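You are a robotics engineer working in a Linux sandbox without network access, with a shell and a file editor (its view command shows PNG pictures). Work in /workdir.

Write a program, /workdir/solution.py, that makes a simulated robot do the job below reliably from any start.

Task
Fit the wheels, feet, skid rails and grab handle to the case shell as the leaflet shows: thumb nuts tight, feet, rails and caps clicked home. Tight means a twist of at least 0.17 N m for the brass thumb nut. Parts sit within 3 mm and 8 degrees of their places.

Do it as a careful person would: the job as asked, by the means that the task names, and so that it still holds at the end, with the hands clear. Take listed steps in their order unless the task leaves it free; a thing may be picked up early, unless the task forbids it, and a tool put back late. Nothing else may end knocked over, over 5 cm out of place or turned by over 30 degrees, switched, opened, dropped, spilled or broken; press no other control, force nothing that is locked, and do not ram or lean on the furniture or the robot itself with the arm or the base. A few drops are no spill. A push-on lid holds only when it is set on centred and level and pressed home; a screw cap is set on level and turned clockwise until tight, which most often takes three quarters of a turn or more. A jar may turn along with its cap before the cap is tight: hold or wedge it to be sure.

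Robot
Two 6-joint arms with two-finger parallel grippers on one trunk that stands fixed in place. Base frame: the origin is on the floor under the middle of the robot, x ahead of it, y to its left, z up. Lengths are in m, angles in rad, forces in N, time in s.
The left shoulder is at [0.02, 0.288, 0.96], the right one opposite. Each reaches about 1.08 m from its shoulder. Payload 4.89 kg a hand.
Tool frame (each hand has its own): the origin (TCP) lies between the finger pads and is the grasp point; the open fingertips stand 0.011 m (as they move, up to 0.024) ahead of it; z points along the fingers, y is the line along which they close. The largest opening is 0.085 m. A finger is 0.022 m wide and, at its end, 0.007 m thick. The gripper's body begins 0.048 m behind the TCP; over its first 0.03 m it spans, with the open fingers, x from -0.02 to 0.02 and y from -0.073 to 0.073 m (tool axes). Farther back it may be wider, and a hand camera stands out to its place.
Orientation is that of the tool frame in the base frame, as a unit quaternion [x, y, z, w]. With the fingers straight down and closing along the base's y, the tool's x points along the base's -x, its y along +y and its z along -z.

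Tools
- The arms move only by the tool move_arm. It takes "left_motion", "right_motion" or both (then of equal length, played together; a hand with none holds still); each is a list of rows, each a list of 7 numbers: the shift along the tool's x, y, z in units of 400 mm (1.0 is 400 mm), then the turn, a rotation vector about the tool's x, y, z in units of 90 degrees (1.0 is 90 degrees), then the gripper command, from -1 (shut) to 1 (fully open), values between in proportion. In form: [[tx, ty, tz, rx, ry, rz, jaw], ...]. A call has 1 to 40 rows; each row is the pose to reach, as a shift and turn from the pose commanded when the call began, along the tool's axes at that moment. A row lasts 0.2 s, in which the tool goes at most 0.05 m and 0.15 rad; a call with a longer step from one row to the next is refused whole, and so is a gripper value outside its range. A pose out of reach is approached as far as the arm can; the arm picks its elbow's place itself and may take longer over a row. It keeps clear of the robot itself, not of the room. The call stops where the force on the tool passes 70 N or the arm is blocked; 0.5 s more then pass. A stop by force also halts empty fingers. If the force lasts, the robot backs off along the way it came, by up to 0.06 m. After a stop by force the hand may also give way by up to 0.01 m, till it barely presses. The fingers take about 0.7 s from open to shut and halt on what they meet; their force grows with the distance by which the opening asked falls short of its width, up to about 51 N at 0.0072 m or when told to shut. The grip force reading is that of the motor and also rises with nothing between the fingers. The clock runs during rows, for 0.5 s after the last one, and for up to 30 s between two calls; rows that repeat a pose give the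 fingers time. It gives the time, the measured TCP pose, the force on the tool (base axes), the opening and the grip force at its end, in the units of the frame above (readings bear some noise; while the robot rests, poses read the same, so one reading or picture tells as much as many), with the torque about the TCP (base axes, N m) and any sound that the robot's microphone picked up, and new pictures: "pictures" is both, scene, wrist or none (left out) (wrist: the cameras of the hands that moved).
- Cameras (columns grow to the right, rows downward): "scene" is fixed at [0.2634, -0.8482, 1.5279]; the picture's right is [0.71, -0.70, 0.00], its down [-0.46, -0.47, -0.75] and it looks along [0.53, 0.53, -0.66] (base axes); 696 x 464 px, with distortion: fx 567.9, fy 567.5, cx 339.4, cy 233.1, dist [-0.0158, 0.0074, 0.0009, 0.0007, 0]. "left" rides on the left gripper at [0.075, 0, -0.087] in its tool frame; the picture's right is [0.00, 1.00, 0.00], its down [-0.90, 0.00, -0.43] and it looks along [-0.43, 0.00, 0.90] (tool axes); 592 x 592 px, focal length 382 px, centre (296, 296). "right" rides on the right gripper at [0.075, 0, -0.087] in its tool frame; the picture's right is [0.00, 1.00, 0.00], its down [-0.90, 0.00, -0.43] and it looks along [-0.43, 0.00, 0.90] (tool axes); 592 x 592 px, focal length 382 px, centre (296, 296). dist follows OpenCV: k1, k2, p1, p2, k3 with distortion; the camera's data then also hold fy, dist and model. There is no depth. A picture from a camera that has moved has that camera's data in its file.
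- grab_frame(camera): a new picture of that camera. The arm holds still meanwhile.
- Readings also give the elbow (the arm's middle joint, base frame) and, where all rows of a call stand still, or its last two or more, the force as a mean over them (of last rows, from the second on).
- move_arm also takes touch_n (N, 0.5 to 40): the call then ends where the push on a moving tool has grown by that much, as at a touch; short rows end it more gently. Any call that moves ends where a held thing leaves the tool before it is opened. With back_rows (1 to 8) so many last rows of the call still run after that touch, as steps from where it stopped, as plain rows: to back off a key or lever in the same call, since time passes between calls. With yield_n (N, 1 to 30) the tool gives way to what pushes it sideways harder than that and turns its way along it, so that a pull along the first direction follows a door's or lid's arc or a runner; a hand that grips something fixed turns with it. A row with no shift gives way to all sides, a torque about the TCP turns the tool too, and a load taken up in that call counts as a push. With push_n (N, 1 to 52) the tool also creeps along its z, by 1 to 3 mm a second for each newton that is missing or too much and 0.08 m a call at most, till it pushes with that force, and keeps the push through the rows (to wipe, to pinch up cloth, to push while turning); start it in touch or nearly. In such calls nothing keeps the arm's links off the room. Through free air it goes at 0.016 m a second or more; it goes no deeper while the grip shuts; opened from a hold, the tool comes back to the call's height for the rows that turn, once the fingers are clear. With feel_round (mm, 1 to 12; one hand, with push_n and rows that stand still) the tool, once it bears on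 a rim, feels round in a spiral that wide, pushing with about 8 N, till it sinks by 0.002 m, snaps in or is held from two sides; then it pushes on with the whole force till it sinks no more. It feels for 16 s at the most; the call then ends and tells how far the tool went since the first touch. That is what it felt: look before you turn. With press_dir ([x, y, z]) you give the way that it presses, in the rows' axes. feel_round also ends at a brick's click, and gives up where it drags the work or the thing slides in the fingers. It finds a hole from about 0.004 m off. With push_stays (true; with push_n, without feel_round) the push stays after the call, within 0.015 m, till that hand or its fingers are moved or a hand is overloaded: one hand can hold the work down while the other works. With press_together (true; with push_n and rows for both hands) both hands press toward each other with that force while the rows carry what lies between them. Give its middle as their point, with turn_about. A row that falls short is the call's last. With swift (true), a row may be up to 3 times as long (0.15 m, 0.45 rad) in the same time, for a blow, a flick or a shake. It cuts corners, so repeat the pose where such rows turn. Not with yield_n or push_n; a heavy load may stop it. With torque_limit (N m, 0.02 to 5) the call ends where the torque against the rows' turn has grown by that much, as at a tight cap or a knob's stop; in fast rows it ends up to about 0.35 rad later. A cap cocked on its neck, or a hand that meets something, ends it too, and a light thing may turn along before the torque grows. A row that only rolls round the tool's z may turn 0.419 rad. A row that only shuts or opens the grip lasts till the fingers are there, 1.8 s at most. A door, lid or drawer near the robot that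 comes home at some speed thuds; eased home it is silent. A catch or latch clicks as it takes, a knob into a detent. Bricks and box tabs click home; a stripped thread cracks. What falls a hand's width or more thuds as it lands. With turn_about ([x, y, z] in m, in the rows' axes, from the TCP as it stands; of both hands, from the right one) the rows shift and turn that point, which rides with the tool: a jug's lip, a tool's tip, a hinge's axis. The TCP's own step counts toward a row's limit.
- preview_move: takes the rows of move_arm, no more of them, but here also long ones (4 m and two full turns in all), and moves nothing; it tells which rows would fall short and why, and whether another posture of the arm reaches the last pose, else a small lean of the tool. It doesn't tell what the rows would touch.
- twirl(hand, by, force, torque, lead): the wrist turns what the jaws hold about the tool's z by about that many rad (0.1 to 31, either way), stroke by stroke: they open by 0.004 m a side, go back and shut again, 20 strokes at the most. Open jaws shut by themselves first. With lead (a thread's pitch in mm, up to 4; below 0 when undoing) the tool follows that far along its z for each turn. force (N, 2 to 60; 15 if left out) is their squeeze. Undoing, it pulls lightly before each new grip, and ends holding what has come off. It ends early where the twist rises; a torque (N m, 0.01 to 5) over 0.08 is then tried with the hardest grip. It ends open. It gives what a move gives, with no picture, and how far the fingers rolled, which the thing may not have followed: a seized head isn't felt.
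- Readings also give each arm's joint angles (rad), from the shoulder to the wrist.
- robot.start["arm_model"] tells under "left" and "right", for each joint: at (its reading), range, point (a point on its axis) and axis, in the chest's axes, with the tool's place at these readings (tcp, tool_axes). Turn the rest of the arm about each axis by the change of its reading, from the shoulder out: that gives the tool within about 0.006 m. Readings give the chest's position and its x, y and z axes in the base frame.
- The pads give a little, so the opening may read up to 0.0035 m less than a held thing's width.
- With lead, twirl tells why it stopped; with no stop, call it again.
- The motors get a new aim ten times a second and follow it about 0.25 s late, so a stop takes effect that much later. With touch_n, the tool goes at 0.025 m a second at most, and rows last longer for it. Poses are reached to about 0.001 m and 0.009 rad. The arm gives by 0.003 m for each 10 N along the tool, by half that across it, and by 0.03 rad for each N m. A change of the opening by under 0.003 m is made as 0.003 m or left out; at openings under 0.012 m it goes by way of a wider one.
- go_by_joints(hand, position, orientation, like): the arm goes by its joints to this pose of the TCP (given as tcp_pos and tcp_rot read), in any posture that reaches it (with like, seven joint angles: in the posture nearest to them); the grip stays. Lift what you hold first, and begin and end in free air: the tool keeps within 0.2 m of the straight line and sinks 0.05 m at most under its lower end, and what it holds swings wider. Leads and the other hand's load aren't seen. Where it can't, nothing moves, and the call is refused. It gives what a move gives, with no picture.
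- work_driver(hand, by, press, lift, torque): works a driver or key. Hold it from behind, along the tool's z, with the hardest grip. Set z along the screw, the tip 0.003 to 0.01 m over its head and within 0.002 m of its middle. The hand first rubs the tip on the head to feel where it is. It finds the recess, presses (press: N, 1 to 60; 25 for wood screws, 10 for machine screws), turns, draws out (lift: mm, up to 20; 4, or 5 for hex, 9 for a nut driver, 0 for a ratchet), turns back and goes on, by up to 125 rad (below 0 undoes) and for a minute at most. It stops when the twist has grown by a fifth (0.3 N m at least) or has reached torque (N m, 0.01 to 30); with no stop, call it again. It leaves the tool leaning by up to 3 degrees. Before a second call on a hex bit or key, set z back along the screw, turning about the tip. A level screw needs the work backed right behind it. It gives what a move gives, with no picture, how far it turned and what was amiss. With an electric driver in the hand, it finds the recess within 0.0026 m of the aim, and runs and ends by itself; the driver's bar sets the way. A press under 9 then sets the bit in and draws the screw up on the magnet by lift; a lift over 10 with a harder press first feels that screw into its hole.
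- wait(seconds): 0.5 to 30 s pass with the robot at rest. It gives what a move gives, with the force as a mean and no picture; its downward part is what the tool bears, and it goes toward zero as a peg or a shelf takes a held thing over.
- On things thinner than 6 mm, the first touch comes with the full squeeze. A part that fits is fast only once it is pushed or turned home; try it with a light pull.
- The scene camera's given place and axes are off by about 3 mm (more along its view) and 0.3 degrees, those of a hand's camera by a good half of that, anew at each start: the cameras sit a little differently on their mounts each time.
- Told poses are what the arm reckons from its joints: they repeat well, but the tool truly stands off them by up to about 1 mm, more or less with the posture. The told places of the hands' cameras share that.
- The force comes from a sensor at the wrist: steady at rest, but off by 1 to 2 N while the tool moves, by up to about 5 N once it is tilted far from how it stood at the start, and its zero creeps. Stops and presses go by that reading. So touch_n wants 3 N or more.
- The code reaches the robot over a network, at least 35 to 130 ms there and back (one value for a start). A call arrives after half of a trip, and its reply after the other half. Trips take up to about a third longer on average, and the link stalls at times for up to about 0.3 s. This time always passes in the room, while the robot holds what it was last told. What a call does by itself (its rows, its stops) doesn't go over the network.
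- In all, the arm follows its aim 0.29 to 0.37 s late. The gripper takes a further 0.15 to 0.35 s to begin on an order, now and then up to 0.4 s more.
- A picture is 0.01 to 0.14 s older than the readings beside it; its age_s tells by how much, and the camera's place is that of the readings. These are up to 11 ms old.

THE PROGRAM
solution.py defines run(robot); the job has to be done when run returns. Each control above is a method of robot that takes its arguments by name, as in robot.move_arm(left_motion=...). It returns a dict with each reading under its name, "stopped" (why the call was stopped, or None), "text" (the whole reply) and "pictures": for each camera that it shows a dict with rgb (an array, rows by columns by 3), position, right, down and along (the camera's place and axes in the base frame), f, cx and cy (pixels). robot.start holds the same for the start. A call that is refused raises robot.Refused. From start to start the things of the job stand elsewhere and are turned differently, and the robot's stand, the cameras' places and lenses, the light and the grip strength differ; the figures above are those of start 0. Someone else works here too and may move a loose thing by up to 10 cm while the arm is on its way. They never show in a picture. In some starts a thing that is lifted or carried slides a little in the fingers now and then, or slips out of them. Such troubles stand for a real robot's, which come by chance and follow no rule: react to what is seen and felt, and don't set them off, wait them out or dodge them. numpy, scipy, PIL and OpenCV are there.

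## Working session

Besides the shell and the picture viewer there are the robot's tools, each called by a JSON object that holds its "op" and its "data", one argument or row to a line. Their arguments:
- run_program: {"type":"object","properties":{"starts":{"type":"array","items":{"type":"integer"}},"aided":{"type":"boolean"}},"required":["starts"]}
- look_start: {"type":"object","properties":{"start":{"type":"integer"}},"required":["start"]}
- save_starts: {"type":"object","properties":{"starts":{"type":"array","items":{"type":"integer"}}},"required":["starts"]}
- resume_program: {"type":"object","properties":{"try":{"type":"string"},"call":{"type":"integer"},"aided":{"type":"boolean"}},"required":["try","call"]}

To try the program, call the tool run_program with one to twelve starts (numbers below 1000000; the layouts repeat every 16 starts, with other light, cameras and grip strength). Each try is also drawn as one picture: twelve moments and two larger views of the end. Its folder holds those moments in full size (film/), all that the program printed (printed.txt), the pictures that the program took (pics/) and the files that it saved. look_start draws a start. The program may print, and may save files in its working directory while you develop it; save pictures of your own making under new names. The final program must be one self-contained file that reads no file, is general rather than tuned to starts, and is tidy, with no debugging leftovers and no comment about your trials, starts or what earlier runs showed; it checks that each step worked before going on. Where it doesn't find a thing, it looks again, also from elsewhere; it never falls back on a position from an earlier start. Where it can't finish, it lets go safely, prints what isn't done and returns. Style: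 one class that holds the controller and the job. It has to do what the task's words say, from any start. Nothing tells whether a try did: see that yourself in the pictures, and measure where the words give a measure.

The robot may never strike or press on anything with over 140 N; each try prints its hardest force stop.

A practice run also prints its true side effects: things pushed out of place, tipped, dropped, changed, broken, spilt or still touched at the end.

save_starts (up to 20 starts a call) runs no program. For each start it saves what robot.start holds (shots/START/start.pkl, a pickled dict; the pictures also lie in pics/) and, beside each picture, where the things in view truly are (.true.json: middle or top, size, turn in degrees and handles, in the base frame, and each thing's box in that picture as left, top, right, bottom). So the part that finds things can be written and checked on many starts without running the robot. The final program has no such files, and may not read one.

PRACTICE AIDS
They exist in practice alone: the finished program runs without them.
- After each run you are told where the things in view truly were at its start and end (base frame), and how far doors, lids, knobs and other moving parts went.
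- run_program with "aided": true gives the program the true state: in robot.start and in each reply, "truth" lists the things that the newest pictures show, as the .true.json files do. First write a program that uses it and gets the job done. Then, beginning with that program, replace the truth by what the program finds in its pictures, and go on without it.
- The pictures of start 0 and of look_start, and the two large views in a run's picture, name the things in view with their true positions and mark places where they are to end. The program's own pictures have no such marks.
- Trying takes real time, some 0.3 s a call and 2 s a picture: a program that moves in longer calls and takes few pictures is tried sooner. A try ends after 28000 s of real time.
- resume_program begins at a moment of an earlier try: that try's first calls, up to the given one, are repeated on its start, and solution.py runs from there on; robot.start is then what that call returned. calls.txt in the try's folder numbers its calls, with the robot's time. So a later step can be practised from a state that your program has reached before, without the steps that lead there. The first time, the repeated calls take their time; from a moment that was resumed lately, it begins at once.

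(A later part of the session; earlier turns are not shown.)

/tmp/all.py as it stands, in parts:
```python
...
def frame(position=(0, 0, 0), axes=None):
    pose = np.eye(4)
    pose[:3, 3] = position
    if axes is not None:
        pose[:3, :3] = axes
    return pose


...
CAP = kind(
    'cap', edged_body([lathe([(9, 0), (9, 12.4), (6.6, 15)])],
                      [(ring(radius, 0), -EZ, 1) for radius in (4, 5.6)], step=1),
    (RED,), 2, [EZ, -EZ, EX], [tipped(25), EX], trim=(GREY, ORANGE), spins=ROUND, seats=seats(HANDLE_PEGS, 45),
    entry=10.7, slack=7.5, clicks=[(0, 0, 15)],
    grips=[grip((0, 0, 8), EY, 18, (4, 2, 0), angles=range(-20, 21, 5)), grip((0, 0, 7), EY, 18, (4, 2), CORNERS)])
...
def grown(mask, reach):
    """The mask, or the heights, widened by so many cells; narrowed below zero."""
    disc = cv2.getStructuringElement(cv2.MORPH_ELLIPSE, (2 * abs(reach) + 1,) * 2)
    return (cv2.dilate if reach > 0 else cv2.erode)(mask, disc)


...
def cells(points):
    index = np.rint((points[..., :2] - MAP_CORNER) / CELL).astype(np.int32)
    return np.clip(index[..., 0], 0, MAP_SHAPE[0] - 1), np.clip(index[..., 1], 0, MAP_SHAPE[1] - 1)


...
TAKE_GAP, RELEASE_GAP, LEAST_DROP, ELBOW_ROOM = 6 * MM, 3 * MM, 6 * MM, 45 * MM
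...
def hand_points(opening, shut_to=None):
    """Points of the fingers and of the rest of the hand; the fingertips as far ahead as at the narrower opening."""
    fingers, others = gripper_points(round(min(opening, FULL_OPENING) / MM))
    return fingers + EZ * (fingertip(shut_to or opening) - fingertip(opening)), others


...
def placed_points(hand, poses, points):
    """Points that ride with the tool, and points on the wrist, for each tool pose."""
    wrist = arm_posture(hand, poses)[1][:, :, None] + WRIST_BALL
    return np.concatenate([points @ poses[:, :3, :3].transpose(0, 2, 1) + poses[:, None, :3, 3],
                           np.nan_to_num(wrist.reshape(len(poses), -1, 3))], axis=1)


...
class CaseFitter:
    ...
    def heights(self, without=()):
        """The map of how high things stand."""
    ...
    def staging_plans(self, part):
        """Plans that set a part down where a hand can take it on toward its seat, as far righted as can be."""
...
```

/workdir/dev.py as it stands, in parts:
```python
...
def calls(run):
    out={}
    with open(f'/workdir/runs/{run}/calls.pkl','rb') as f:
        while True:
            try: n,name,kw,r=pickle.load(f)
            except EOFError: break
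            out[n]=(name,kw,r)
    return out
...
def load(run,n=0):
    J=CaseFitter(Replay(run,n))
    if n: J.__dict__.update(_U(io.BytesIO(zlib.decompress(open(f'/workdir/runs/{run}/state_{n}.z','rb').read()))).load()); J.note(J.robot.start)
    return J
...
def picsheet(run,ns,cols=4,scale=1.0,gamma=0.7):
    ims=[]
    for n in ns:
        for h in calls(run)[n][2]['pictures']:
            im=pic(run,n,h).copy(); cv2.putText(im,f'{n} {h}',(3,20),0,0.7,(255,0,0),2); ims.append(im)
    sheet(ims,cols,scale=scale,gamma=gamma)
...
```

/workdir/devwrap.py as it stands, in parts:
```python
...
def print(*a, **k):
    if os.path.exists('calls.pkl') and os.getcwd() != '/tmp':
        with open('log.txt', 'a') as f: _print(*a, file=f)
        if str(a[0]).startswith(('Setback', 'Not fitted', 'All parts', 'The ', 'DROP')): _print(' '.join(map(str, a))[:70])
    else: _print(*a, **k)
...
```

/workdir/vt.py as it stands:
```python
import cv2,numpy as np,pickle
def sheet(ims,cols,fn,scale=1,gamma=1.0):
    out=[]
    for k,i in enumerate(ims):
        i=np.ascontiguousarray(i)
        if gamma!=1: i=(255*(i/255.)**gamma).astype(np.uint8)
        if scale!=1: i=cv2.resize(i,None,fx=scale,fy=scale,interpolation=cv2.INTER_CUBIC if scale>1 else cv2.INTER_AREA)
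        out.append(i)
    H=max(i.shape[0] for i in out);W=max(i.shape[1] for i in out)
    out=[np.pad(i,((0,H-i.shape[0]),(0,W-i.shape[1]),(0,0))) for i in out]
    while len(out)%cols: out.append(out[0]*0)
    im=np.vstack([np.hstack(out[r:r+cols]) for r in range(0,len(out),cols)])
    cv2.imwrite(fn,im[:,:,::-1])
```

```bash
cd /workdir && cat > q.py <<'E'
from dev import *
R='040_start74'
c=calls(R)
for n in range(214,232):
    name,kw,r=c[n]
    h='left' if 'left_motion' in kw else 'right'
    rows=kw.get(h+'_motion',[])
    print(n,name,h,len(rows),{k:v for k,v in kw.items() if 'motion' not in k},np.array(r[h+'_tcp_pos']).round(4),np.array(r[h+'_wrist_force']).round(1),round(r[h+'_opening']*1000,1),r[h+'_grasp_force'],r['stopped'])
    if rows: print('     last row',np.array(rows[-1]))
    print('     ',[t for t in r['text'].splitlines() if t.startswith('heard')])
E
python q.py; grep -n "" runs/040_start74/log.txt | awk -F'[: ]+' '{print}' | grep -n "keeper" | head -60 | cut -c1-220
```

```text
214 move_arm left 22 {'pictures': 'none'} [0.82 0.25 0.87] [ 0.2 -1.   0.9] 52.3 0.0 None
     last row [ 0.24 -0.07  0.17 -0.33 -0.29  0.89  0.22]
      []
215 move_arm left 9 {'pictures': 'wrist'} [0.83 0.22 0.88] [-0.3 -1.   0.8] 52.3 0.0 None
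     last row [-0.02 -0.09 -0.02 -0.1  -0.04  0.23  0.22]
      []
216 move_arm left 10 {'pictures': 'wrist'} [0.79 0.23 0.79] [-0.6 -0.8  1.5] 52.3 0.1 None
     last row [ 0.09  0.    0.21  0.   -0.   -0.05  0.22]
      []
217 move_arm left 8 {'pictures': 'none', 'touch_n': 6} [0.79 0.23 0.76] [-0.4 -0.8  1.5] 52.3 0.1 None
     last row [ 0.   -0.    0.07  0.   -0.    0.    0.22]
      []
218 move_arm left 3 {'pictures': 'wrist'} [0.79 0.23 0.77] [-0.5 -1.2  2. ] 40.1 51.2 None
     last row [ 0.  0.  0.  0.  0.  0. -1.]
      []
219 move_arm left 14 {'pictures': 'wrist'} [0.7  0.14 0.9 ] [-0.1 -0.4  1.1] 40.1 51.1 None
     last row [ 0.18 -0.27 -0.33 -0.    0.   -0.14 -1.  ]
      []
220 move_arm left 11 {'pictures': 'none', 'touch_n': 6} [0.7  0.14 0.87] [-0.3 -0.7  0.7] 40.1 51.3 None
     last row [ 0.   -0.    0.08  0.   -0.   -0.   -1.  ]
      []
221 move_arm left 3 {'pictures': 'wrist'} [0.7  0.14 0.87] [ 0.  -0.4  1. ] 40.1 50.8 None
     last row [ 0.  0.  0.  0.  0.  0. -1.]
      []
222 move_arm left 2 {'pictures': 'none', 'touch_n': 6} [0.7  0.14 0.86] [-0.6 -0.3  0.9] 40.1 51.0 None
     last row [ 0.   -0.    0.01 -0.   -0.   -0.01 -1.  ]
      []
223 move_arm left 1 {'pictures': 'none', 'touch_n': 6} [0.7  0.14 0.86] [ 0.3 -1.6  1.5] 40.1 50.9 None
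     last row [-0.    0.    0.01  0.    0.   -0.   -1.  ]
      []
224 move_arm left 4 {'pictures': 'none', 'touch_n': 6} [0.7  0.14 0.86] [ 1.4 -1.6  6.1] 22.1 50.9 stopped in row 3 (left hand): the force on the tool passed its limit at 84 N (the readings are from after the stop); the commanded pose is now the measured one
     last row [-0.   -0.    0.03 -0.   -0.   -0.   -1.  ]
      []
225 move_arm left 2 {'pictures': 'none', 'touch_n': 6} [0.7  0.14 0.86] [ 0.1 -0.9 -0.2] 22.1 51.0 None
     last row [-0.    0.   -0.01 -0.01  0.   -0.   -1.  ]
      []
226 move_arm left 3 {'pictures': 'wrist'} [0.7  0.14 0.86] [ 0.  -0.4  0. ] 22.1 51.1 None
     last row [ 0.  0.  0.  0.  0.  0. -1.]
      []
227 move_arm left 3 {'pictures': 'none', 'touch_n': 6} [0.7  0.14 0.87] [ 0.4 -1.3 -0.4] 22.1 50.7 None
     last row [-0.02 -0.   -0.01 -0.    0.11  0.   -1.  ]
      []
228 move_arm left 1 {'pictures': 'none', 'touch_n': 6} [0.71 0.14 0.87] [ 0.2 -1.7 -0.1] 22.1 50.4 None
     last row [-0.   -0.    0.01 -0.    0.    0.   -1.  ]
      []
229 move_arm left 4 {'pictures': 'none', 'touch_n': 6} [0.71 0.14 0.86] [ 0.4 -1.6  2.6] 22.1 50.8 stopped in row 4 (left hand): the force on the tool changed by as much as was asked; the commanded pose now lies on the row's line, as far along as the tool got
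     last row [-0.   -0.    0.03  0.   -0.   -0.   -1.  ]
      []
230 move_arm left 5 {'pictures': 'none', 'touch_n': 6} [0.7  0.14 0.87] [-0.2 -1.1 -0.2] 22.1 50.8 None
     last row [ 0.01  0.   -0.03 -0.   -0.    0.   -1.  ]
      []
231 move_arm left 3 {'pictures': 'wrist'} [0.7  0.14 0.87] [ 0.1 -0.9 -0.3] 22.1 50.7 None
     last row [ 0.  0.  0.  0.  0.  0. -1.]
      []
5:5:    keeper rack  0.00 up  1.00 [952.2 268.8 748.5] 86.8
6:6:    keeper       0.88 up  1.00 [955.2 314.5 759.4] 86.9
17:17:    keeper       0.86 up  1.00 [950.4 224.5 759.4] 87.0
63:63:    keeper rack  0.00 up  1.00 [952.9 269.  748.5] 87.0
64:64:    keeper       0.81 up  1.00 [955.  314.4 759.4] 87.0
74:74:    keeper       0.84 up  1.00 [950.3 224.2 759.4] 87.0
143:143:    keeper rack  0.00 up  1.00 [953.  269.5 748.5] 87.2
144:144:    keeper       0.81 up  1.00 [954.8 314.3 759.4] 87.1
153:153:    keeper       0.85 up  1.00 [950.2 224.5 759.4] 86.9
182:182:[160 622s] shift keeper left 3.109 from [-0.  0.  1.] to [0. 0. 1.] tilt 0.0
183:183:[162 630s] seen keeper e0.76 c0.96 [-0.95  0.57 -0.  ] [-0.   0.  -0.1] 
184:184:[164 636s] near keeper e0.80 c0.96 [ 1.27 -0.77  0.  ] [-0.   -0.   -0.03] 
186:186:[166 640s] gripped keeper e0.76 c0.87 [1.4  0.97 0.31] [-0.16 -0.58  0.35] open 6.7
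187:187:[167 644s] in hand keeper e0.86 c0.91 [0.2  0.1  0.12] [0.   0.1  0.09] open 6.7
188:188:[169 648s] set down keeper [0.84 0.48 0.74] [0. 0. 1.] 2.881 3.252
189:189:[174 664s] identify keeper [0.84 0.48 0.74] => 0.87/0.87 [ 0. -0.  1.] | 0.74/0.55[ 0.2  0.  -1. ] 0.74/0.55[-0.2  0.   1. ]
190:190:[174 664s] identified keeper e0.87 c0.87 [0. 0. 0.] [0. 0. 0.] 
192:192:[174 664s] shift keeper left 3.268 from [-0. -0. -1.] to [ 0.  0. -1.] tilt 0.0
193:193:[176 687s] seen keeper e0.69 c0.97 [ 0.4  -0.16  0.  ] [-0.   -0.   -0.09] 
194:194:[177 690s] near keeper e0.75 c0.95 [ 0.05  0.07 -0.  ] [-0.   -0.    0.12] 
196:196:[179 694s] gripped keeper e0.70 c0.91 [0.41 1.49 0.06] [ 0.51 -0.39 -0.03] open 6.7
197:197:[180 698s] in hand keeper e0.83 c0.91 [-0.33  0.    0.85] [0.5  0.32 0.28] open 6.7
198:198:[182 702s] set down keeper [0.78 0.48 0.74] [ 0.  0. -1.] -0.431 0.558
199:199:[187 718s] identify keeper [0.78 0.48 0.74] => 0.88/0.88 [0. 0. 1.] | 0.74/0.51[ 0.3 -0.  -1. ] 0.74/0.51[-0.3 -0.   1. ]
200:200:[187 718s] identified keeper e0.88 c0.88 [0. 0. 0.] [0. 0. 0.] 
202:202:[187 718s] plan keeper left 0.321 lean 5.0
203:203:[188 737s] seen keeper e0.76 c0.95 [-1.09  0.4   0.  ] [-0.    0.    0.13] 
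204:204:[190 743s] near keeper e0.74 c0.89 [ 1.45 -0.4   0.  ] [-0.   -0.   -0.06] 
206:206:[192 747s] gripped keeper e0.79 c0.84 [1.46 1.13 0.13] [-0.1  -0.34 -0.  ] open 40.1
207:207:DROP keeper [ 0.14 -0.04  0.14]
210:210:[209 810s] missing [('keeper', 1)]
211:211:[213 827s] identify keeper [0.79 0.23 0.75] => 0.82/0.81 [-0. -0.  1.] | 0.70/0.44[-0.3  0.   1. ] 0.70/0.44[ 0.3  0.  -1. ]
212:212:[213 827s] identified keeper e0.82 c0.81 [0. 0. 0.] [0. 0. 0.] 
219:219:    keeper rack  0.00 up  1.00 [953.2 269.3 748.5] 87.5
231:231:    keeper       0.89 up  1.00 [775.6 480.9 742.4] 90.0
232:232:    keeper       0.82 up  1.00 [789.9 230.8 742.4] 79.8
234:234:[213 827s] plan keeper left 0.401 lean 0.0
235:235:[215 849s] seen keeper e0.75 c0.97 [-0.21 -0.14  0.  ] [ 0.   -0.   -0.04] 
236:236:[216 852s] near keeper e0.62 c0.91 [ 0.17 -0.34  0.  ] [-0.   -0.    0.04] 
238:238:[218 856s] gripped keeper e0.71 c0.82 [1.27 1.21 0.34] [-0.19 -0.37  0.07] open 40.1
239:239:[219 860s] in hand keeper e0.83 c0.87 [0.35 0.54 0.01] [ 0.03  0.27 -0.12] open 40.1
241:241:[221 864s] in hand keeper e0.80 c0.85 [-0.16 -0.29  0.03] [-0.22 -0.06  0.09] open 40.1
245:245:[224 868s] down keeper stopped in row 3 (left hand): the force on the tool passed its limit at 84 N (the readings are from after the stop); the commanded pose is now the measured one [ 0.86 -0.23 18.07]
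248:248:[226 870s] in hand keeper e0.36 c0.73 [-1.88  0.79 -9.2 ] [-0.05 -9.82 -0.19] open 22.1
254:254:[229 874s] down keeper stopped in row 4 TOUCH [ 1.62 -0.34  9.15]
257:257:[231 878s] in hand keeper e0.43 c0.69 [0.49 0.67 2.28] [0.28 0.77 0.23] open 22.1
263:263:[234 882s] down keeper stopped in row 4 TOUCH [ 0.26  0.34 14.51]
266:266:[236 884s] in hand keeper e0.46 c0.69 [-0.58  0.4  -0.  ] [-0.26  0.67  0.18] open 22.1
272:272:[239 888s] down keeper stopped in row 4 TOUCH [ 0.84  1.41 11.36]
275:275:[241 891s] in hand keeper e0.42 c0.67 [-0.23  0.13  1.29] [-0.01  1.77  0.2 ] open 22.1
281:281:[244 895s] down keeper stopped in row 3 TOUCH [-0.15  0.19 15.97]
284:284:[246 898s] in hand keeper e0.43 c0.66 [-1.81  0.24  1.33] [0.09 3.09 0.44] open 22.1
290:290:[249 902s] down keeper stopped in row 3 TOUCH [-0.65  0.87 14.11]
293:293:[251 904s] in hand keeper e0.64 c0.86 [  0.97  -0.76 -11.6 ] [ 0.24 -4.01  0.23] open 22.1
299:299:[254 908s] down keeper None [ 0.43 -0.43  4.33]
304:304:[257 913s] fitted keeper e0.86 c0.95 [ 0.35 -1.14  6.53] [-0.13  5.35  1.67] 
307:307:[259 920s] fitted keeper e0.80 c0.85 [ 0.31 -1.16  6.95] [-0.7   5.72  1.64] 
309:309:[260 924s] fitted keeper e0.72 c0.80 [ 0.27 -0.78  5.77] [-0.73  5.93  1.73] 
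310:310:Setback: the keeper is not at its seat
326:326:[274 981s] missing [('keeper', 1)]
```

```bash
cd /workdir && cat x6.py; cat src/c_kit.py
```

```text
def run(robot):
    J = make(robot)
    rng = np.random.default_rng(int(robot.start['left_tcp_pos'][0] * 1e4) + 1)
    todo = {s.name: int(rng.random() < 0.45) for s in STEPS}
    bar = [int(rng.random() < 0.5)]
    real, bring = J.insert, J.bring_on
    def insert(seat):
        part = J.held
        if not todo.get(part.sort.name): return real(seat)
        if rng.random() < 0.3 and J.undone(part.sort) > 1: return real(seat)
        todo[part.sort.name] -= 1
        hand = part.hand
        way = J.way_to(hand, within_reach(hand, J.over(seat, part.sort.entry + 40)))
        way = way[:max(3, int(len(way) * rng.uniform(0.4, 0.9)))]
        J.move(hand, way)
        print('DROP', part.sort.name, apply(inverse(J.shell.pose) @ J.tool[hand] @ part.hold, (0, 0, 0)))
        J.open_to(hand, part.width + 0.02)
        J.set_opening(hand, 0); J.follow(hand, [J.tool[hand]])
        raise J.Setback('dropped on purpose')
    def bring_on(parts):
        if parts[0].sort is KEEPER and bar[0]:
            bar[0] = 0; keep = KEEPER.grips; KEEPER.grips = keep[2:]
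            try:
                print('The bar grip from the rack', J.shift(J.moving_plans(parts[0])))
                print('The bar grip from the table', J.shift(J.moving_plans(J.loose[-1])))
            finally: KEEPER.grips = keep
            return True
        return bring(parts)
    J.insert, J.bring_on = insert, bring_on
    J.work()


# ---------------------------------------------------------------- the kit (given in mm)

TABLE = 0.74
SHELL_TOP = 40
UNSEEN, BLUE, DARK, GREY, WHITE, TEAL, RED, ORANGE, BRASS, WOOD = range(10)
STUDS = [(x, y) for x in (-135.5, 135.5) for y in (-24.2, 80)]
STUD_HOLES = [(0, -52.1), (0, 52.1)]
WHEEL_PLACES = [(x, 27.9) for x in (-135.5, 135.5)]
FOOT_PEGS = [(x, -76) for x in (-135.5, 135.5)]
HANDLE_PEGS = [(x, -68.1) for x in (-54.2, 54.2)]
RAIL_PEGS = [(x, y) for x in (-72.5, 72.5) for y in (-12, 68)]
PEGS = [(FOOT_PEGS, 6, 54), (HANDLE_PEGS, 4, 55.7), (RAIL_PEGS, 3.2, 48)]
TYRE = ((32, 3), (31.7, 6.5), (30.8, 8.8), (29.5, 10.2), (27.8, 11), (26, 11.1))
HALF_TURN = [spin(0), spin(math.pi)]
CORNERS = (0, -5, 5, -9, 9)
ROUND = [spin(k * 15 * DEGREE) for k in range(24)]


def holes(radius, places, top, bottom=0):
    return [(ring(radius, z, x, y, 24), normal, 1) for x, y in places for z, normal in ((top, EZ), (bottom, -EZ))]


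def pegs(places, radius, top, bottom=38):
    return [lathe([(radius, bottom), (radius, top - 2), (radius - 1.1, top)], x, y, 16) for x, y in places]


def seats(places, height, axes=None):
    return [frame(np.array([x, y, height]) * MM, axes) for x, y in places]


def rest(body, up):
    """The pose of a body that lies on the table with one of its directions upward."""
    axes = turn(swing(unit(np.array(up, float)), EZ))
    middle = axes @ body.middle
    return frame((-middle[0], -middle[1], TABLE - (body.vertices @ axes[2]).min()), axes)


def grip(point, across, width, bites, asides=(0,), angles=range(0, 360, 5), alongs=(0,), price=0):
    """The ways to pinch a thing at a point, or some mm along its y from there: tool poses in its frame, from some
    angles round the line along which the fingers close, with the fingertips so many mm past the point and so many
    aside of it."""
    across, holds, costs = unit(np.array(across, float)), [], []
    first = -EZ if abs(across[2]) < 0.5 else EX
    first = unit(first - across * (first @ across))
    for angle, bite, aside, along, side in product(angles, bites, asides, alongs, (across, -across)):
        ahead = turn(across * angle * DEGREE) @ first
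        holds.append(frame((point + along * EY) * MM, np.c_[np.cross(side, ahead), side, ahead])
                     @ frame((aside * MM, 0, bite * MM - fingertip(width * MM))))
        costs.append(price + 0.4 * bites.index(bite) / len(bites) + 0.04 * abs(aside) + 0.02 * along)
    return Record(point=np.array(point) * MM, width=width * MM, least=(width - 4) * MM, holds=np.array(holds),
                  costs=np.array(costs))


def rough_grips(body, pose):
    """Level pinches across the middle of a thing as it lies, the narrowest first. The thing may turn in the fingers
    as they shut."""
    points, pinches = np.vstack([body.points, body.vertices]) - body.middle, []
    for yaw in range(0, 180, 10):
        across, along, _ = turn(EZ * yaw * DEGREE) @ pose[:3, :3]
        spread = points[np.abs(points @ along) < 25 * MM] @ across
        pinches.append((np.ptp(spread) / MM, (body.middle + across * (spread.max() + spread.min()) / 2) / MM, across))
    for width, point, across in sorted(pinches, key=lambda pinch: pinch[0]):
        if width * MM < FULL_OPENING - 8 * MM:
            yield Record(**{**vars(grip(point, across, width, (8, 4, 0, -4), (0, -8, 8))), 'least': 3 * MM})


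def tipped(degrees):
    return math.sin(degrees * DEGREE), 0, math.cos(degrees * DEGREE)


def turns_matter(sort, pose):
    """Whether a thing in this pose looks different when it is turned about the upright."""
    return len(sort.spins) < len(ROUND) or abs(pose[2, 2]) < 0.99


def same_way_up(sort, pose, other):
    return max((pose @ symmetry)[2, :3] @ other[2, :3] for symmetry in sort.spins) > math.cos(12 * DEGREE)


def nearest_rest(sort, pose):
    return max(sort.rests, key=lambda way: max((pose @ symmetry)[2, :3] @ way[2, :3] for symmetry in sort.spins))


def stages_to(sort, pose):
    """The ways to set a thing down, from its first way to the one in which it lies or will come to rest."""
    resting = nearest_rest(sort, pose)
    return [*takewhile(lambda stage: not same_way_up(sort, stage, resting), sort.stages), resting]


def yawed(sort, resting, spot):
    """The poses of a thing that rests in one way at a spot, turned all round."""
    return [shifted(spin(yaw * DEGREE) @ resting, (*spot, 0))
            for yaw in (range(0, 360, 45) if turns_matter(sort, resting) else [0])]


def kind(name, body, colours, count, ups, stages=(), level=0, trim=(), drop=0, clicks=(), **facts):
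    """One sort of thing. It rests with one of its ups upward, and comes with the first, so many mm above the table.
    A fallen one is righted by way of the stages, the nearest to its first way first. It is seated with the first of
    its grips."""
    return Record(name=name, body=body, colours=colours, trim=trim, count=count, drop=drop, clicks=clicks,
                  rests=[rest(body, up) for up in ups], stages=[rest(body, up) for up in (ups[0], *stages)],
                  comes=shifted(rest(body, ups[0]), EZ * level * MM), **facts)


SHELL = kind(
    'shell', edged_body(
        [rounded(170, 102, 21.5, 0, 40, 6.5)] + pegs(STUDS, 3.1, 91.1, 81),
        [(rectangle(-35.3, 35.3, 24.9, 55.4, 40), EZ, 1)]
        + [(ring(radius - 1.25, top, x, y, 20), EZ, 1) for places, radius, top in PEGS for x, y in places],
        pegs(STUDS, 2.9, 83) + [peg for sizes in PEGS for peg in pegs(*sizes)], step=2.5),
    (TEAL,), 1, [EZ], trim=(WHITE, DARK, GREY, ORANGE, BRASS, RED), spins=[spin(0)],
    grips=[grip((x, y, 62), EX, 40, (10, 4)) for x, y in WHEEL_PLACES])
KEEPER_RACK = Record(
    name='keeper rack', colours=(WOOD,), trim=(),
    body=solid_body([box(-86, 86, -71, 71, 0, 5)] + mirrored([box(-81, 81, 37, 47, 5, 17)], EY)))
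WHEEL_RACK = Record(
    name='wheel rack', colours=(WOOD,), trim=(),
    body=solid_body([box(-86, 86, -41, 41, 0, 6)] + mirrored([box(30, 60, -23, 23, 5, 12)], EX)))
HOUSING = kind(
    'housing', edged_body(
        mirrored([box(-20, 20, 36.2, 66, 0, 38.6)], EY) + mirrored([box(13.1, 20, -4.7, 4.7, 0, 29.6)], EX)
        + mirrored(mirrored([box(13.1, 20, 4.7, 36.2, 0, 38.6)], EX), EY), holes(4, STUD_HOLES, 38.6)),
    (DARK,), 2, [EZ, -EZ, EX, EY], [EY], trim=(GREY,), spins=HALF_TURN, seats=seats(WHEEL_PLACES, SHELL_TOP),
    entry=51.1, slack=3,
    grips=[grip((0, 0, 22), EX, 40, (10, 4)), grip((0, 0, 19.3), EX, 40, (10, 2, -6), alongs=(0, 25, 48)),
           grip((0, 0, 19.3), EZ, 38.6, (10, 2, -6), alongs=(0, 25, 42))])
WHEEL = kind(
    'wheel', edged_body(
        [lathe([(radius, side * z) for radius, z in TYRE for side in (-1, 1)], sides=60),
         lathe([(3.9, -18.8), (3.9, 18.8)], sides=20)],
        holes(21.3, [(0, 0)], 11.1, -11.1)),
    (ORANGE,), 2, [EX, tipped(17.5)], level=8, trim=(GREY, DARK, WHITE),
    spins=ROUND + [pose @ spin(math.pi, EX) for pose in ROUND],
    seats=seats(WHEEL_PLACES, 73.5, turn(-EY * math.pi / 2)),
    entry=9, slack=6.5, grips=[grip((0, 0, 0), EZ, 22, (-11, -14)), grip((0, 0, 0), EY, 64, (8, 4))])
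KEEPER = kind(
    'keeper', edged_body(
        mirrored([box(-20, 20, 34.6, 66.1, -2.4, 2.4)], EY) + mirrored([box(13.1, 20, -34.6, 34.6, -2.4, 2.4)], EX),
        holes(3.8, STUD_HOLES, 2.4, -2.4)),
    (GREY,), 2, [EZ], level=17, spins=HALF_TURN + [pose @ spin(math.pi, EX) for pose in HALF_TURN],
    seats=seats(WHEEL_PLACES, 81), entry=12.5, slack=8, drop=4,
    grips=[grip((0, 0, 0), EX, 40, (5, 3, 1.5, 0)), grip((0, 0, 0), EX, 40, (5, 1.5, 0), alongs=(25, 50)),
           grip((16.5, 0, 0), EX, 7, (4, 1.5, 0), alongs=(0, 16), price=3)])
NUT = kind(
    'thumb nut', edged_body(
        [lathe([(12.5, 4.3), (12.5, 11.1), (12, 12)])],
        [(ring(3.25, 12, sides=24), EZ, 1), (ring(12.52, 11.1), EZ, 0.6)]
        + [(ring(radius, z, sides=24), -EZ, 1) for radius, z in ((3.25, 0), (4.4, 0), (7.5, 0), (7.6, 4.3))],
        [lathe([(7.5, 0), (7.5, 4.7)], sides=24)], step=1),
    (BRASS, WOOD), 4, [EZ, -EZ, EX], [tipped(35), tipped(68), EX], trim=(WHITE,), spins=ROUND,
    seats=seats(STUDS, 83.6), entry=7.5, slack=9,
    grips=[grip((0, 0, 8), EY, 24, (6, 4, 2), angles=[0]), grip((0, 0, 8), EY, 24, (5, 3, 1.5), CORNERS)])
FOOT = kind(
    'foot', edged_body([lathe([(14.9, 0), (14.9, 12), (12.4, 58.3), (12.4, 63.2), (9.55, 66)])],
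                       [(ring(6.5, 0), -EZ, 1)], step=1),
    (DARK,), 2, [(1, 0, -0.057), EZ, -EZ], trim=(GREY,), spins=ROUND, seats=seats(FOOT_PEGS, SHELL_TOP),
    entry=14, slack=9, clicks=[(0, 0, 66)],
    grips=[grip((0, 0, 36), EY, 27.5, (10, 6, 3)), grip((0, 0, 33), EZ, 66, (8, 5))])
RAIL = kind(
    'rail', edged_body([np.vstack([box(-8, 8, -60, 60, 0, 9), rounded(8, 60, 3, 9, 15.7, 3)])],
                       [(ring(3.5, 0, 0, y), -EZ, 1) for y in (-40, 40)]
                       + [(np.array([(x * side, -57, z), (x * side, 57, z)]), side * EX, weight)
                          for side in (-1, 1) for x, z, weight in ((8, 9.5, 0.15), (7.2, 14.7, 0.5))]),
    (GREY, DARK), 2, [EZ, -EZ, EX, EY], [EY], spins=HALF_TURN, seats=seats([(-72.5, 28), (72.5, 28)], SHELL_TOP),
    entry=8, slack=5, clicks=[(0, 0, 15.7), (0, 40, 15.7), (0, -40, 15.7)],
    grips=[grip((0, 0, 9), EX, 16, (5, 3, 1, -1, -3)), grip((0, 0, 8), EX, 16, (5, 2, -1), alongs=(0, 25, 45)),
           grip((0, 0, 8), EZ, 15.7, (5, 2, -1), alongs=(0, 25, 48))])
HANDLE = kind(
    'handle', edged_body(
        mirrored([box(33, 67, -12, 12, 0, 5), box(33, 40, -10, 10, 5, 26)], EX)
        + [np.vstack([box(-40, 40, -10, 10, 26, 31.5), rectangle(-38, 38, -8, 8, 33.5)])],
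        holes(4.5, [(-54.2, 0), (54.2, 0)], 5)),
    (DARK,), 1, [EZ, -EZ, (0, 1, -0.075)], [(0, 0.3, 1), EY, tipped(70)], trim=(GREY,), spins=HALF_TURN,
    seats=seats([(0, -68.1)], SHELL_TOP), entry=15.7, slack=3,
    grips=[grip((0, 0, 29), EY, 20, (8, 4)), grip((0, 0, 20), EX, 80, (6, 3, 0), CORNERS),
           grip((50, 0, 2.5), EY, 24, (10, 6))])
CAP = kind(
    'cap', edged_body([lathe([(9, 0), (9, 12.4), (6.6, 15)])],
                      [(ring(radius, 0), -EZ, 1) for radius in (4, 5.6)], step=1),
    (RED,), 2, [EZ, -EZ, EX], [tipped(25), EX], trim=(GREY, ORANGE), spins=ROUND, seats=seats(HANDLE_PEGS, 45),
    entry=10.7, slack=7.5, clicks=[(0, 0, 15)],
    grips=[grip((0, 0, 8), EY, 18, (4, 2, 0), angles=range(-20, 21, 5)), grip((0, 0, 7), EY, 18, (4, 2), CORNERS)])
STEPS = (HOUSING, WHEEL, KEEPER, NUT, FOOT, RAIL, HANDLE, CAP)
```

```bash
cd /workdir && sed -n 234,256p runs/040_start74/log.txt | cut -c1-220; cat > q.py <<'E'
from dev import *
R='040_start74'
picsheet(R,[218,219,221,226,231,236],cols=3,scale=0.9)
c=calls(R)
np.set_printoptions(precision=4)
for n in range(219,227):
    print(n,np.array(c[n][2]['left_tcp_pos'])*1000,np.array(c[n][2]['left_ft_torque']))
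print(c[224][2]['text'])
E
python q.py
```

```text
[213 827s] plan keeper left 0.401 lean 0.0
[215 849s] seen keeper e0.75 c0.97 [-0.21 -0.14  0.  ] [ 0.   -0.   -0.04] 
[216 852s] near keeper e0.62 c0.91 [ 0.17 -0.34  0.  ] [-0.   -0.    0.04] 
[217 854s] down to grasp None 0.133
[218 856s] gripped keeper e0.71 c0.82 [1.27 1.21 0.34] [-0.19 -0.37  0.07] open 40.1
[219 860s] in hand keeper e0.83 c0.87 [0.35 0.54 0.01] [ 0.03  0.27 -0.12] open 40.1
[219 860s] shell shell e0.78 c0.99 [-0.28  0.83  0.  ] [0.   0.   0.24] 
[221 864s] in hand keeper e0.80 c0.85 [-0.16 -0.29  0.03] [-0.22 -0.06  0.09] open 40.1
[221 864s] shell shell e0.62 c1.00 [ 0.39 -0.3   0.  ] [0.   0.   0.71] 
[223 867s] off [-0.58 -0.   14.77]
  [224] move_arm: stops so far: 1, the hardest at 84 N | stopped in row 3 (left hand): the force on the tool passed its limit at 84 N (the readings are from after the stop); the commanded pose is now the measured one
[224 868s] down keeper stopped in row 3 (left hand): the force on the tool passed its limit at 84 N (the readings are from after the stop); the commanded pose is now the measured one [ 0.86 -0.23 18.07]
  [225] move_arm: stops so far: 1, the hardest at 84 N
  [226] move_arm: stops so far: 1, the hardest at 84 N
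[226 870s] in hand keeper e0.36 c0.73 [-1.88  0.79 -9.2 ] [-0.05 -9.82 -0.19] open 22.1
[226 870s] shell shell e0.73 c1.00 [-1.14 -0.1   0.  ] [ 0.    0.   -0.15] 
  [227] move_arm: stops so far: 1, the hardest at 84 N
  [228] move_arm: stops so far: 1, the hardest at 84 N
[228 873s] off [ 1.58  0.15 14.66]
  [229] move_arm: stops so far: 1, the hardest at 84 N
[229 874s] down keeper stopped in row 4 TOUCH [ 1.62 -0.34  9.15]
  [230] move_arm: stops so far: 1, the hardest at 84 N
  [231] move_arm: stops so far: 1, the hardest at 84 N
219 [699.4 137.4 896. ] [ 0.03 -0.03 -0.01]
220 [699.1 136.8 865.1] [ 0.08 -0.06  0.  ]
221 [699.1 136.8 865.2] [ 0.03 -0.03  0.  ]
222 [698.  136.2 860.2] [ 0.   -0.11  0.  ]
223 [697.5 136.8 858.1] [0.2  0.02 0.01]
224 [698.8 136.7 861.4] [ 0.01 -0.11 -0.03]
225 [698.7 136.7 862.9] [ 0.04 -0.06  0.  ]
226 [698.7 136.8 863.1] [-0.01 -0.02  0.  ]
time: 868.0
left_tcp_pos: [0.6988, 0.1367, 0.8614]
left_tcp_rot: [-0.025, 1.0, -0.001, -0.001]
left_wrist_force: [1.4, -1.6, 6.1]
left_ft_torque: [0.01, -0.11, -0.03]
left_opening: 0.0221
left_grasp_force: 50.9
left_joint angles: [0.223, 0.628, 0.0, 1.48, 2.105, 1.569, 0.274]
left_elbow: [0.3019, 0.3577, 1.3043]
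right_tcp_pos: [0.4501, -0.5503, 1.0502]
right_tcp_rot: [-0.003, 1.0, 0.002, 0.0]
right_wrist_force: [0.1, 0.8, 0.4]
right_ft_torque: [-0.12, -0.01, -0.01]
right_opening: 0.0852
right_grasp_force: 0.2
right_joint angles: [-0.656, -0.223, 0.0, 2.005, 1.778, 1.567, -0.661]
right_elbow: [-0.01, -0.357, 1.374]
left joints allow a turn about the tool's z of: [3.316, -2.793]
chest position: [0.0002, 0.0001, 0.9601]
chest axes: [[1.0, 0.0, 0.0001], [0.0, 1.0, 0.0], [-0.0001, 0.0, 1.0]]
stops so far: 1, the hardest at 84 N
stopped in row 3 (left hand): the force on the tool passed its limit at 84 N (the readings are from after the stop); the commanded pose is now the measured one
```

View /workdir/v/a.png

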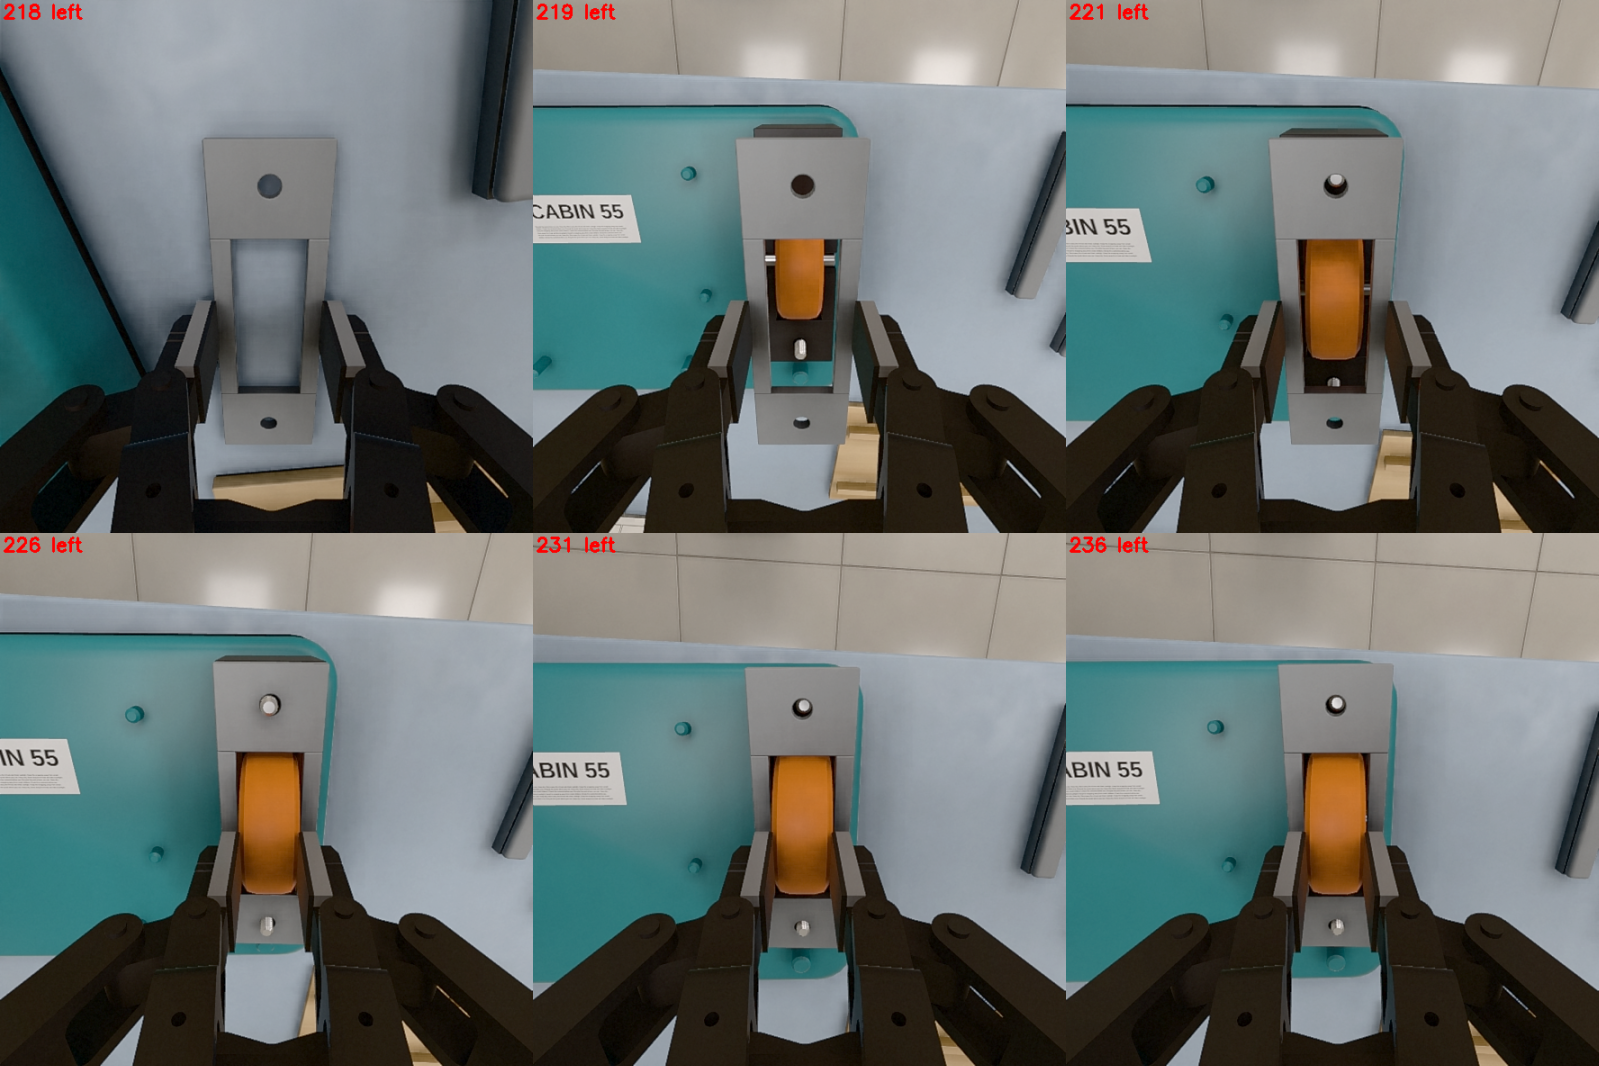

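```bash
cd /workdir && grep -n "" runs/040_start66/log.txt | awk -F: '$1>0' | grep -n "\[71[0-9]\|\[72[0-9]\|\[70[0-9]\|\[69[0-9]\|DROP cap" | cut -c1-220 | head -40; ls runs/040_start66/state_7* | head -3
```

```text
11:11:    rail         0.92 up  1.00 [713.7 469.9 747.9] 64.6
21:21:    housing      0.91 up  1.00 [725.8 239.7 759.3] 74.8
67:67:    rail         0.89 up  1.00 [713.6 469.  747.9] 64.4
168:168:    rail         0.91 up  1.00 [713.5 469.4 747.9] 64.3
202:202:    housing      0.87 up  1.00 [729.9 199.2 799.3] -73.3
205:205:    wheel        0.82 up  0.00 [729.9 199.2 813.5] 16.7
206:206:    keeper       0.73 up -1.00 [729.9 199.2 821. ] -73.3
213:213:    rail         0.91 up  1.00 [713.6 468.7 747.9] 64.3
260:260:    rail         0.92 up  1.00 [713.5 469.5 747.9] 64.4
454:454:    rail         0.89 up  1.00 [713.7 469.1 747.9] 64.2
508:508:    foot         0.75 up  1.00 [706.9 -91.2 813. ] -88.6
512:512:    rail         0.90 up  1.00 [713.7 468.8 747.9] 64.3
515:515:    rail         0.72 up -0.00 [711.1 352.3 748. ] -113.8
604:604:    foot         0.75 up  1.00 [707.  -90.9 813. ] -88.7
658:658:[693 2286s] seen cap e0.98 c1.00 [-0.55  0.48 -0.  ] [ 0.   -0.    0.03] 
659:659:[694 2289s] near cap e0.89 c0.98 [-0.07 -0.21  0.  ] [-0. -0.  0.] 
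660:660:[695 2291s] down to grasp None -0.187
661:661:[696 2293s] gripped cap e0.84 c0.98 [-0.06 -0.04  0.19] [ 0.11 -0.01  0.  ] open 17.9
662:662:DROP cap [0.2  0.06 0.14]
663:663:  [698] move_arm: heard: thud
665:665:[712 2352s] shell fits [(np.float64(0.85), array([-1.6, -0. ])), (np.float64(0.85), array([-1.6, -0. ])), (np.float64(0.27), array([  65.7, -116.8])), (np.float64(0.22), array([ 17. , 138.3]))]
666:666:[712 2352s] missing [('cap', 1)]
667:667:[717 2379s] identify cap [ 0.9  -0.09  0.75] => 0.91/0.91 [0. 1. 0.] | 0.67/0.61[-0.   0.7  0.7] 0.65/0.57[ 0.1 -0.8 -0.6]
668:668:[717 2379s] identified cap e0.91 c0.91 [0. 0. 0.] [0. 0. 0.] 
681:681:    foot         0.75 up  1.00 [705.6 -90.9 813. ] -89.0
685:685:    cap          0.91 up  1.00 [690.8 -10.6 792.5] -74.0
689:689:[717 2379s] ===== survey
690:690:[717 2379s] shift cap right 3.106 from [-0.97 -0.26  0.  ] to [-0.42 -0.    0.91] tilt 33.226
691:691:[718 2396s] seen cap e0.92 c1.00 [-0.07  0.63  0.  ] [ 0.   -0.   -0.39] 
692:692:[720 2404s] near cap e0.79 c0.98 [ 0.59 -0.96 -0.  ] [-0.    0.    0.37] 
693:693:[721 2405s] down to grasp stopped in row 4 TOUCH 24.506
709:709:    foot         0.75 up  1.00 [705.9 -90.9 813. ] -88.9
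713:713:    cap          0.91 up  1.00 [691.  -10.6 792.5] -73.9
737:737:    foot         0.75 up  1.00 [706.6 -91.  813. ] -88.9
741:741:    cap          0.91 up  1.00 [691.7 -10.7 792.5] -73.9
765:765:    foot         0.75 up  1.00 [707.  -91.2 813. ] -88.6
769:769:    cap          0.91 up  1.00 [691.7 -11.  792.5] -73.6
793:793:    foot         0.75 up  1.00 [704.9 -90.7 813. ] -89.2
797:797:    cap          0.91 up  1.00 [690.4 -10.3 792.5] -74.2
821:821:    foot         0.75 up  1.00 [705.2 -90.7 813. ] -89.2
runs/040_start66/state_717.z
runs/040_start66/state_734.z
runs/040_start66/state_753.z
```

```bash
cd /workdir && sed -n 668,696p runs/040_start66/log.txt | cut -c1-200; cat > q.py <<'E'
from dev import *
R='040_start66'
c=calls(R)
for n in range(718,724):
    r=c[n][2]
    print(n,np.array(r['right_tcp_pos'])*1000,r['right_wrist_force'],r['right_ft_torque'],r['right_opening'],r['right_joint angles'] if 'right_joint angles' in r else '', r['stopped'])
J=load(R,717)
part=[p for p in J.loose if p.sort is CAP][0]
plan=next(p for p in J.staging_plans(part) if np.isfinite(p.cost))
print(plan.take, plan.pinch.width)
r=c[721][2]
T=frame(r['right_tcp_pos'],Rotation.from_quat(r['right_tcp_rot']).as_matrix())
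print(T)
H=J.heights()
for name,T_ in (('stop',T),('take',plan.take)):
    f,o=hand_points(plan.pinch.width+2*TAKE_GAP,plan.pinch.width)
    P=np.vstack([f,o]); W=placed_points('right',T_[None],P)[0]
    gap=W[:,2]-grown(H,1)[cells(W)]
    k=np.argsort(gap)[:8]
    print(name,[(P[i]*1000 if i<len(P) else 'wrist', round(gap[i]*1000,1)) for i in k])
    F=np.array(r['right_wrist_force'])-np.array(c[720][2]['right_wrist_force']);Tq=np.array(r['right_ft_torque'])-np.array(c[720][2]['right_ft_torque'])
print('F',F,'T',Tq,'line',np.cross(F,Tq)/(F@F)*1000, 'tool', T[:3,:3].T@np.cross(F,Tq)/(F@F)*1000, T[:3,:3].T@F)
picsheet(R,[718,720],cols=2,scale=1.2)
E
python q.py
```

```text
[717 2379s] identified cap e0.91 c0.91 [0. 0. 0.] [0. 0. 0.] 
    shell        0.85 up  1.00 [741.3  60.3 785.5] -74.0
    housing      0.87 up  1.00 [730.8 198.2 799.3] -74.0
    housing      0.73 up  1.00 [805.4 -62.3 799.3] 106.0
    wheel        0.86 up -0.00 [805.4 -62.3 813.5] 16.0
    wheel        0.82 up  0.00 [730.8 198.2 813.5] 16.0
    keeper       0.73 up -1.00 [730.8 198.2 821. ] -74.0
    keeper       0.82 up -1.00 [805.4 -62.3 821. ] -74.0
    thumb nut    0.90 up  1.00 [755.4 -76.7 829.6] -132.3
    thumb nut    0.82 up  1.00 [680.7 183.8 829.6] 19.6
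    thumb nut    0.90 up  1.00 [780.9 212.5 829.6] 47.8
    thumb nut    0.92 up  1.00 [855.5 -48.  829.6] 47.3
    foot         0.88 up  1.00 [630.9 169.6 813. ] 136.0
    foot         0.75 up  1.00 [705.6 -90.9 813. ] -89.0
    rail         0.90 up  1.00 [748.2 137.7 787.8] -74.0
    rail         0.87 up  1.00 [788.2  -1.7 787.8] -74.0
    handle       0.78 up  1.00 [675.8  41.5 796.7] -74.0
    cap          0.91 up  1.00 [690.8 -10.6 792.5] -74.0
    wheel rack   0.00 up  1.00 [1050.1 -279.   746. ] 91.2
    keeper rack  0.00 up  1.00 [916.9 257.  748.5] 96.2
    cap          0.91 up  0.00 [901.1 -89.5 749. ] -38.1
[717 2379s] ===== survey
[717 2379s] shift cap right 3.106 from [-0.97 -0.26  0.  ] to [-0.42 -0.    0.91] tilt 33.226
[718 2396s] seen cap e0.92 c1.00 [-0.07  0.63  0.  ] [ 0.   -0.   -0.39] 
[720 2404s] near cap e0.79 c0.98 [ 0.59 -0.96 -0.  ] [-0.    0.    0.37] 
[721 2405s] down to grasp stopped in row 4 TOUCH 24.506
Setback: the fingers met something beside the cap
[734 2458s] shell fits [(np.float64(0.88), array([0.1, 0.1])), (np.float64(0.88), array([0.1, 0.1])), (np.float64(0.26), array([  75.7, -108.5])), (np.float64(0.23), array([ 17.7, 137.8]))]
[734 2458s] missing []
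718 [ 900.7 -155.8  823.9] [2.0, 0.9, 0.0] [-0.13, 0.29, 0.09] 0.0304 [0.079, 1.086, 0.0, 0.75, 1.857, 1.309, 1.655] None
719 [ 906.  -115.4  861.2] [2.1, 1.1, 0.0] [-0.14, 0.28, 0.09] 0.0304 [0.079, 1.021, 0.0, 0.855, 2.026, 1.133, 0.166] None
720 [903.6 -94.9 801.4] [2.0, 1.5, -0.1] [-0.16, 0.26, 0.13] 0.0304 [0.075, 1.086, 0.0, 0.942, 2.224, 1.023, -0.7] None
721 [904.4 -95.  796.3] [2.1, 1.1, -0.2] [-0.13, 0.28, 0.13] 0.0304 [0.075, 1.093, 0.0, 0.949, 2.244, 1.021, -0.7] stopped in row 4 (right hand): the force on the tool changed by as much as was asked; the commanded pose now lies on the row's line, as far along as the tool got
722 [903.7 -95.2 920.1] [1.9, 1.6, -0.4] [-0.16, 0.23, 0.11] 0.0304 [0.075, 0.958, 0.0, 0.876, 2.039, 1.021, -0.7] None
723 [ 690.1  -67.9 1050.1] [2.2, 1.5, 0.3] [-0.23, 0.34, 0.0] 0.0853 [0.323, 0.539, 0.0, 1.115, 1.656, 1.571, 0.995] None
[[-0.64 -0.76  0.13  0.9 ]
 [-0.6   0.6   0.53 -0.1 ]
 [-0.48  0.26 -0.84  0.77]
 [ 0.    0.    0.    1.  ]] 0.018000000000000002
[[-0.64 -0.76  0.13  0.9 ]
 [-0.6   0.6   0.53 -0.1 ]
 [-0.48  0.26 -0.84  0.8 ]
 [ 0.    0.    0.    1.  ]]
stop [(array([ 11.  , -19.38,  24.05]), np.float64(25.8)), (array([ 11.  , -15.88,  24.05]), np.float64(26.7)), (array([ 11.  , -15.  ,  24.05]), np.float64(27.0)), (array([  6.11, -22.  ,  24.05]), np.float64(27.5)), (array([  8.56, -15.  ,  24.05]), np.float64(28.2)), (array([  3.67, -22.  ,  24.05]), np.float64(28.7)), (array([  6.6 , -16.4 ,  24.05]), np.float64(28.7)), (array([ 11.  , -19.38,  19.37]), np.float64(29.7))]
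take [(array([ 11.  , -19.38,  24.05]), np.float64(1.3)), (array([ 11.  , -15.88,  24.05]), np.float64(2.3)), (array([ 11.  , -15.  ,  24.05]), np.float64(2.5)), (array([  6.11, -22.  ,  24.05]), np.float64(3.0)), (array([  8.56, -15.  ,  24.05]), np.float64(3.7)), (array([  3.67, -22.  ,  24.05]), np.float64(4.2)), (array([  6.6 , -16.4 ,  24.05]), np.float64(4.2)), (array([ 11.  , -19.38,  19.37]), np.float64(5.3))]
F [ 0.1 -0.4 -0.1] T [0.03 0.02 0.  ] line [ 11.11 -16.67  77.78] tool [-34.75   1.93 -72.38] [ 0.22 -0.34 -0.12]
```

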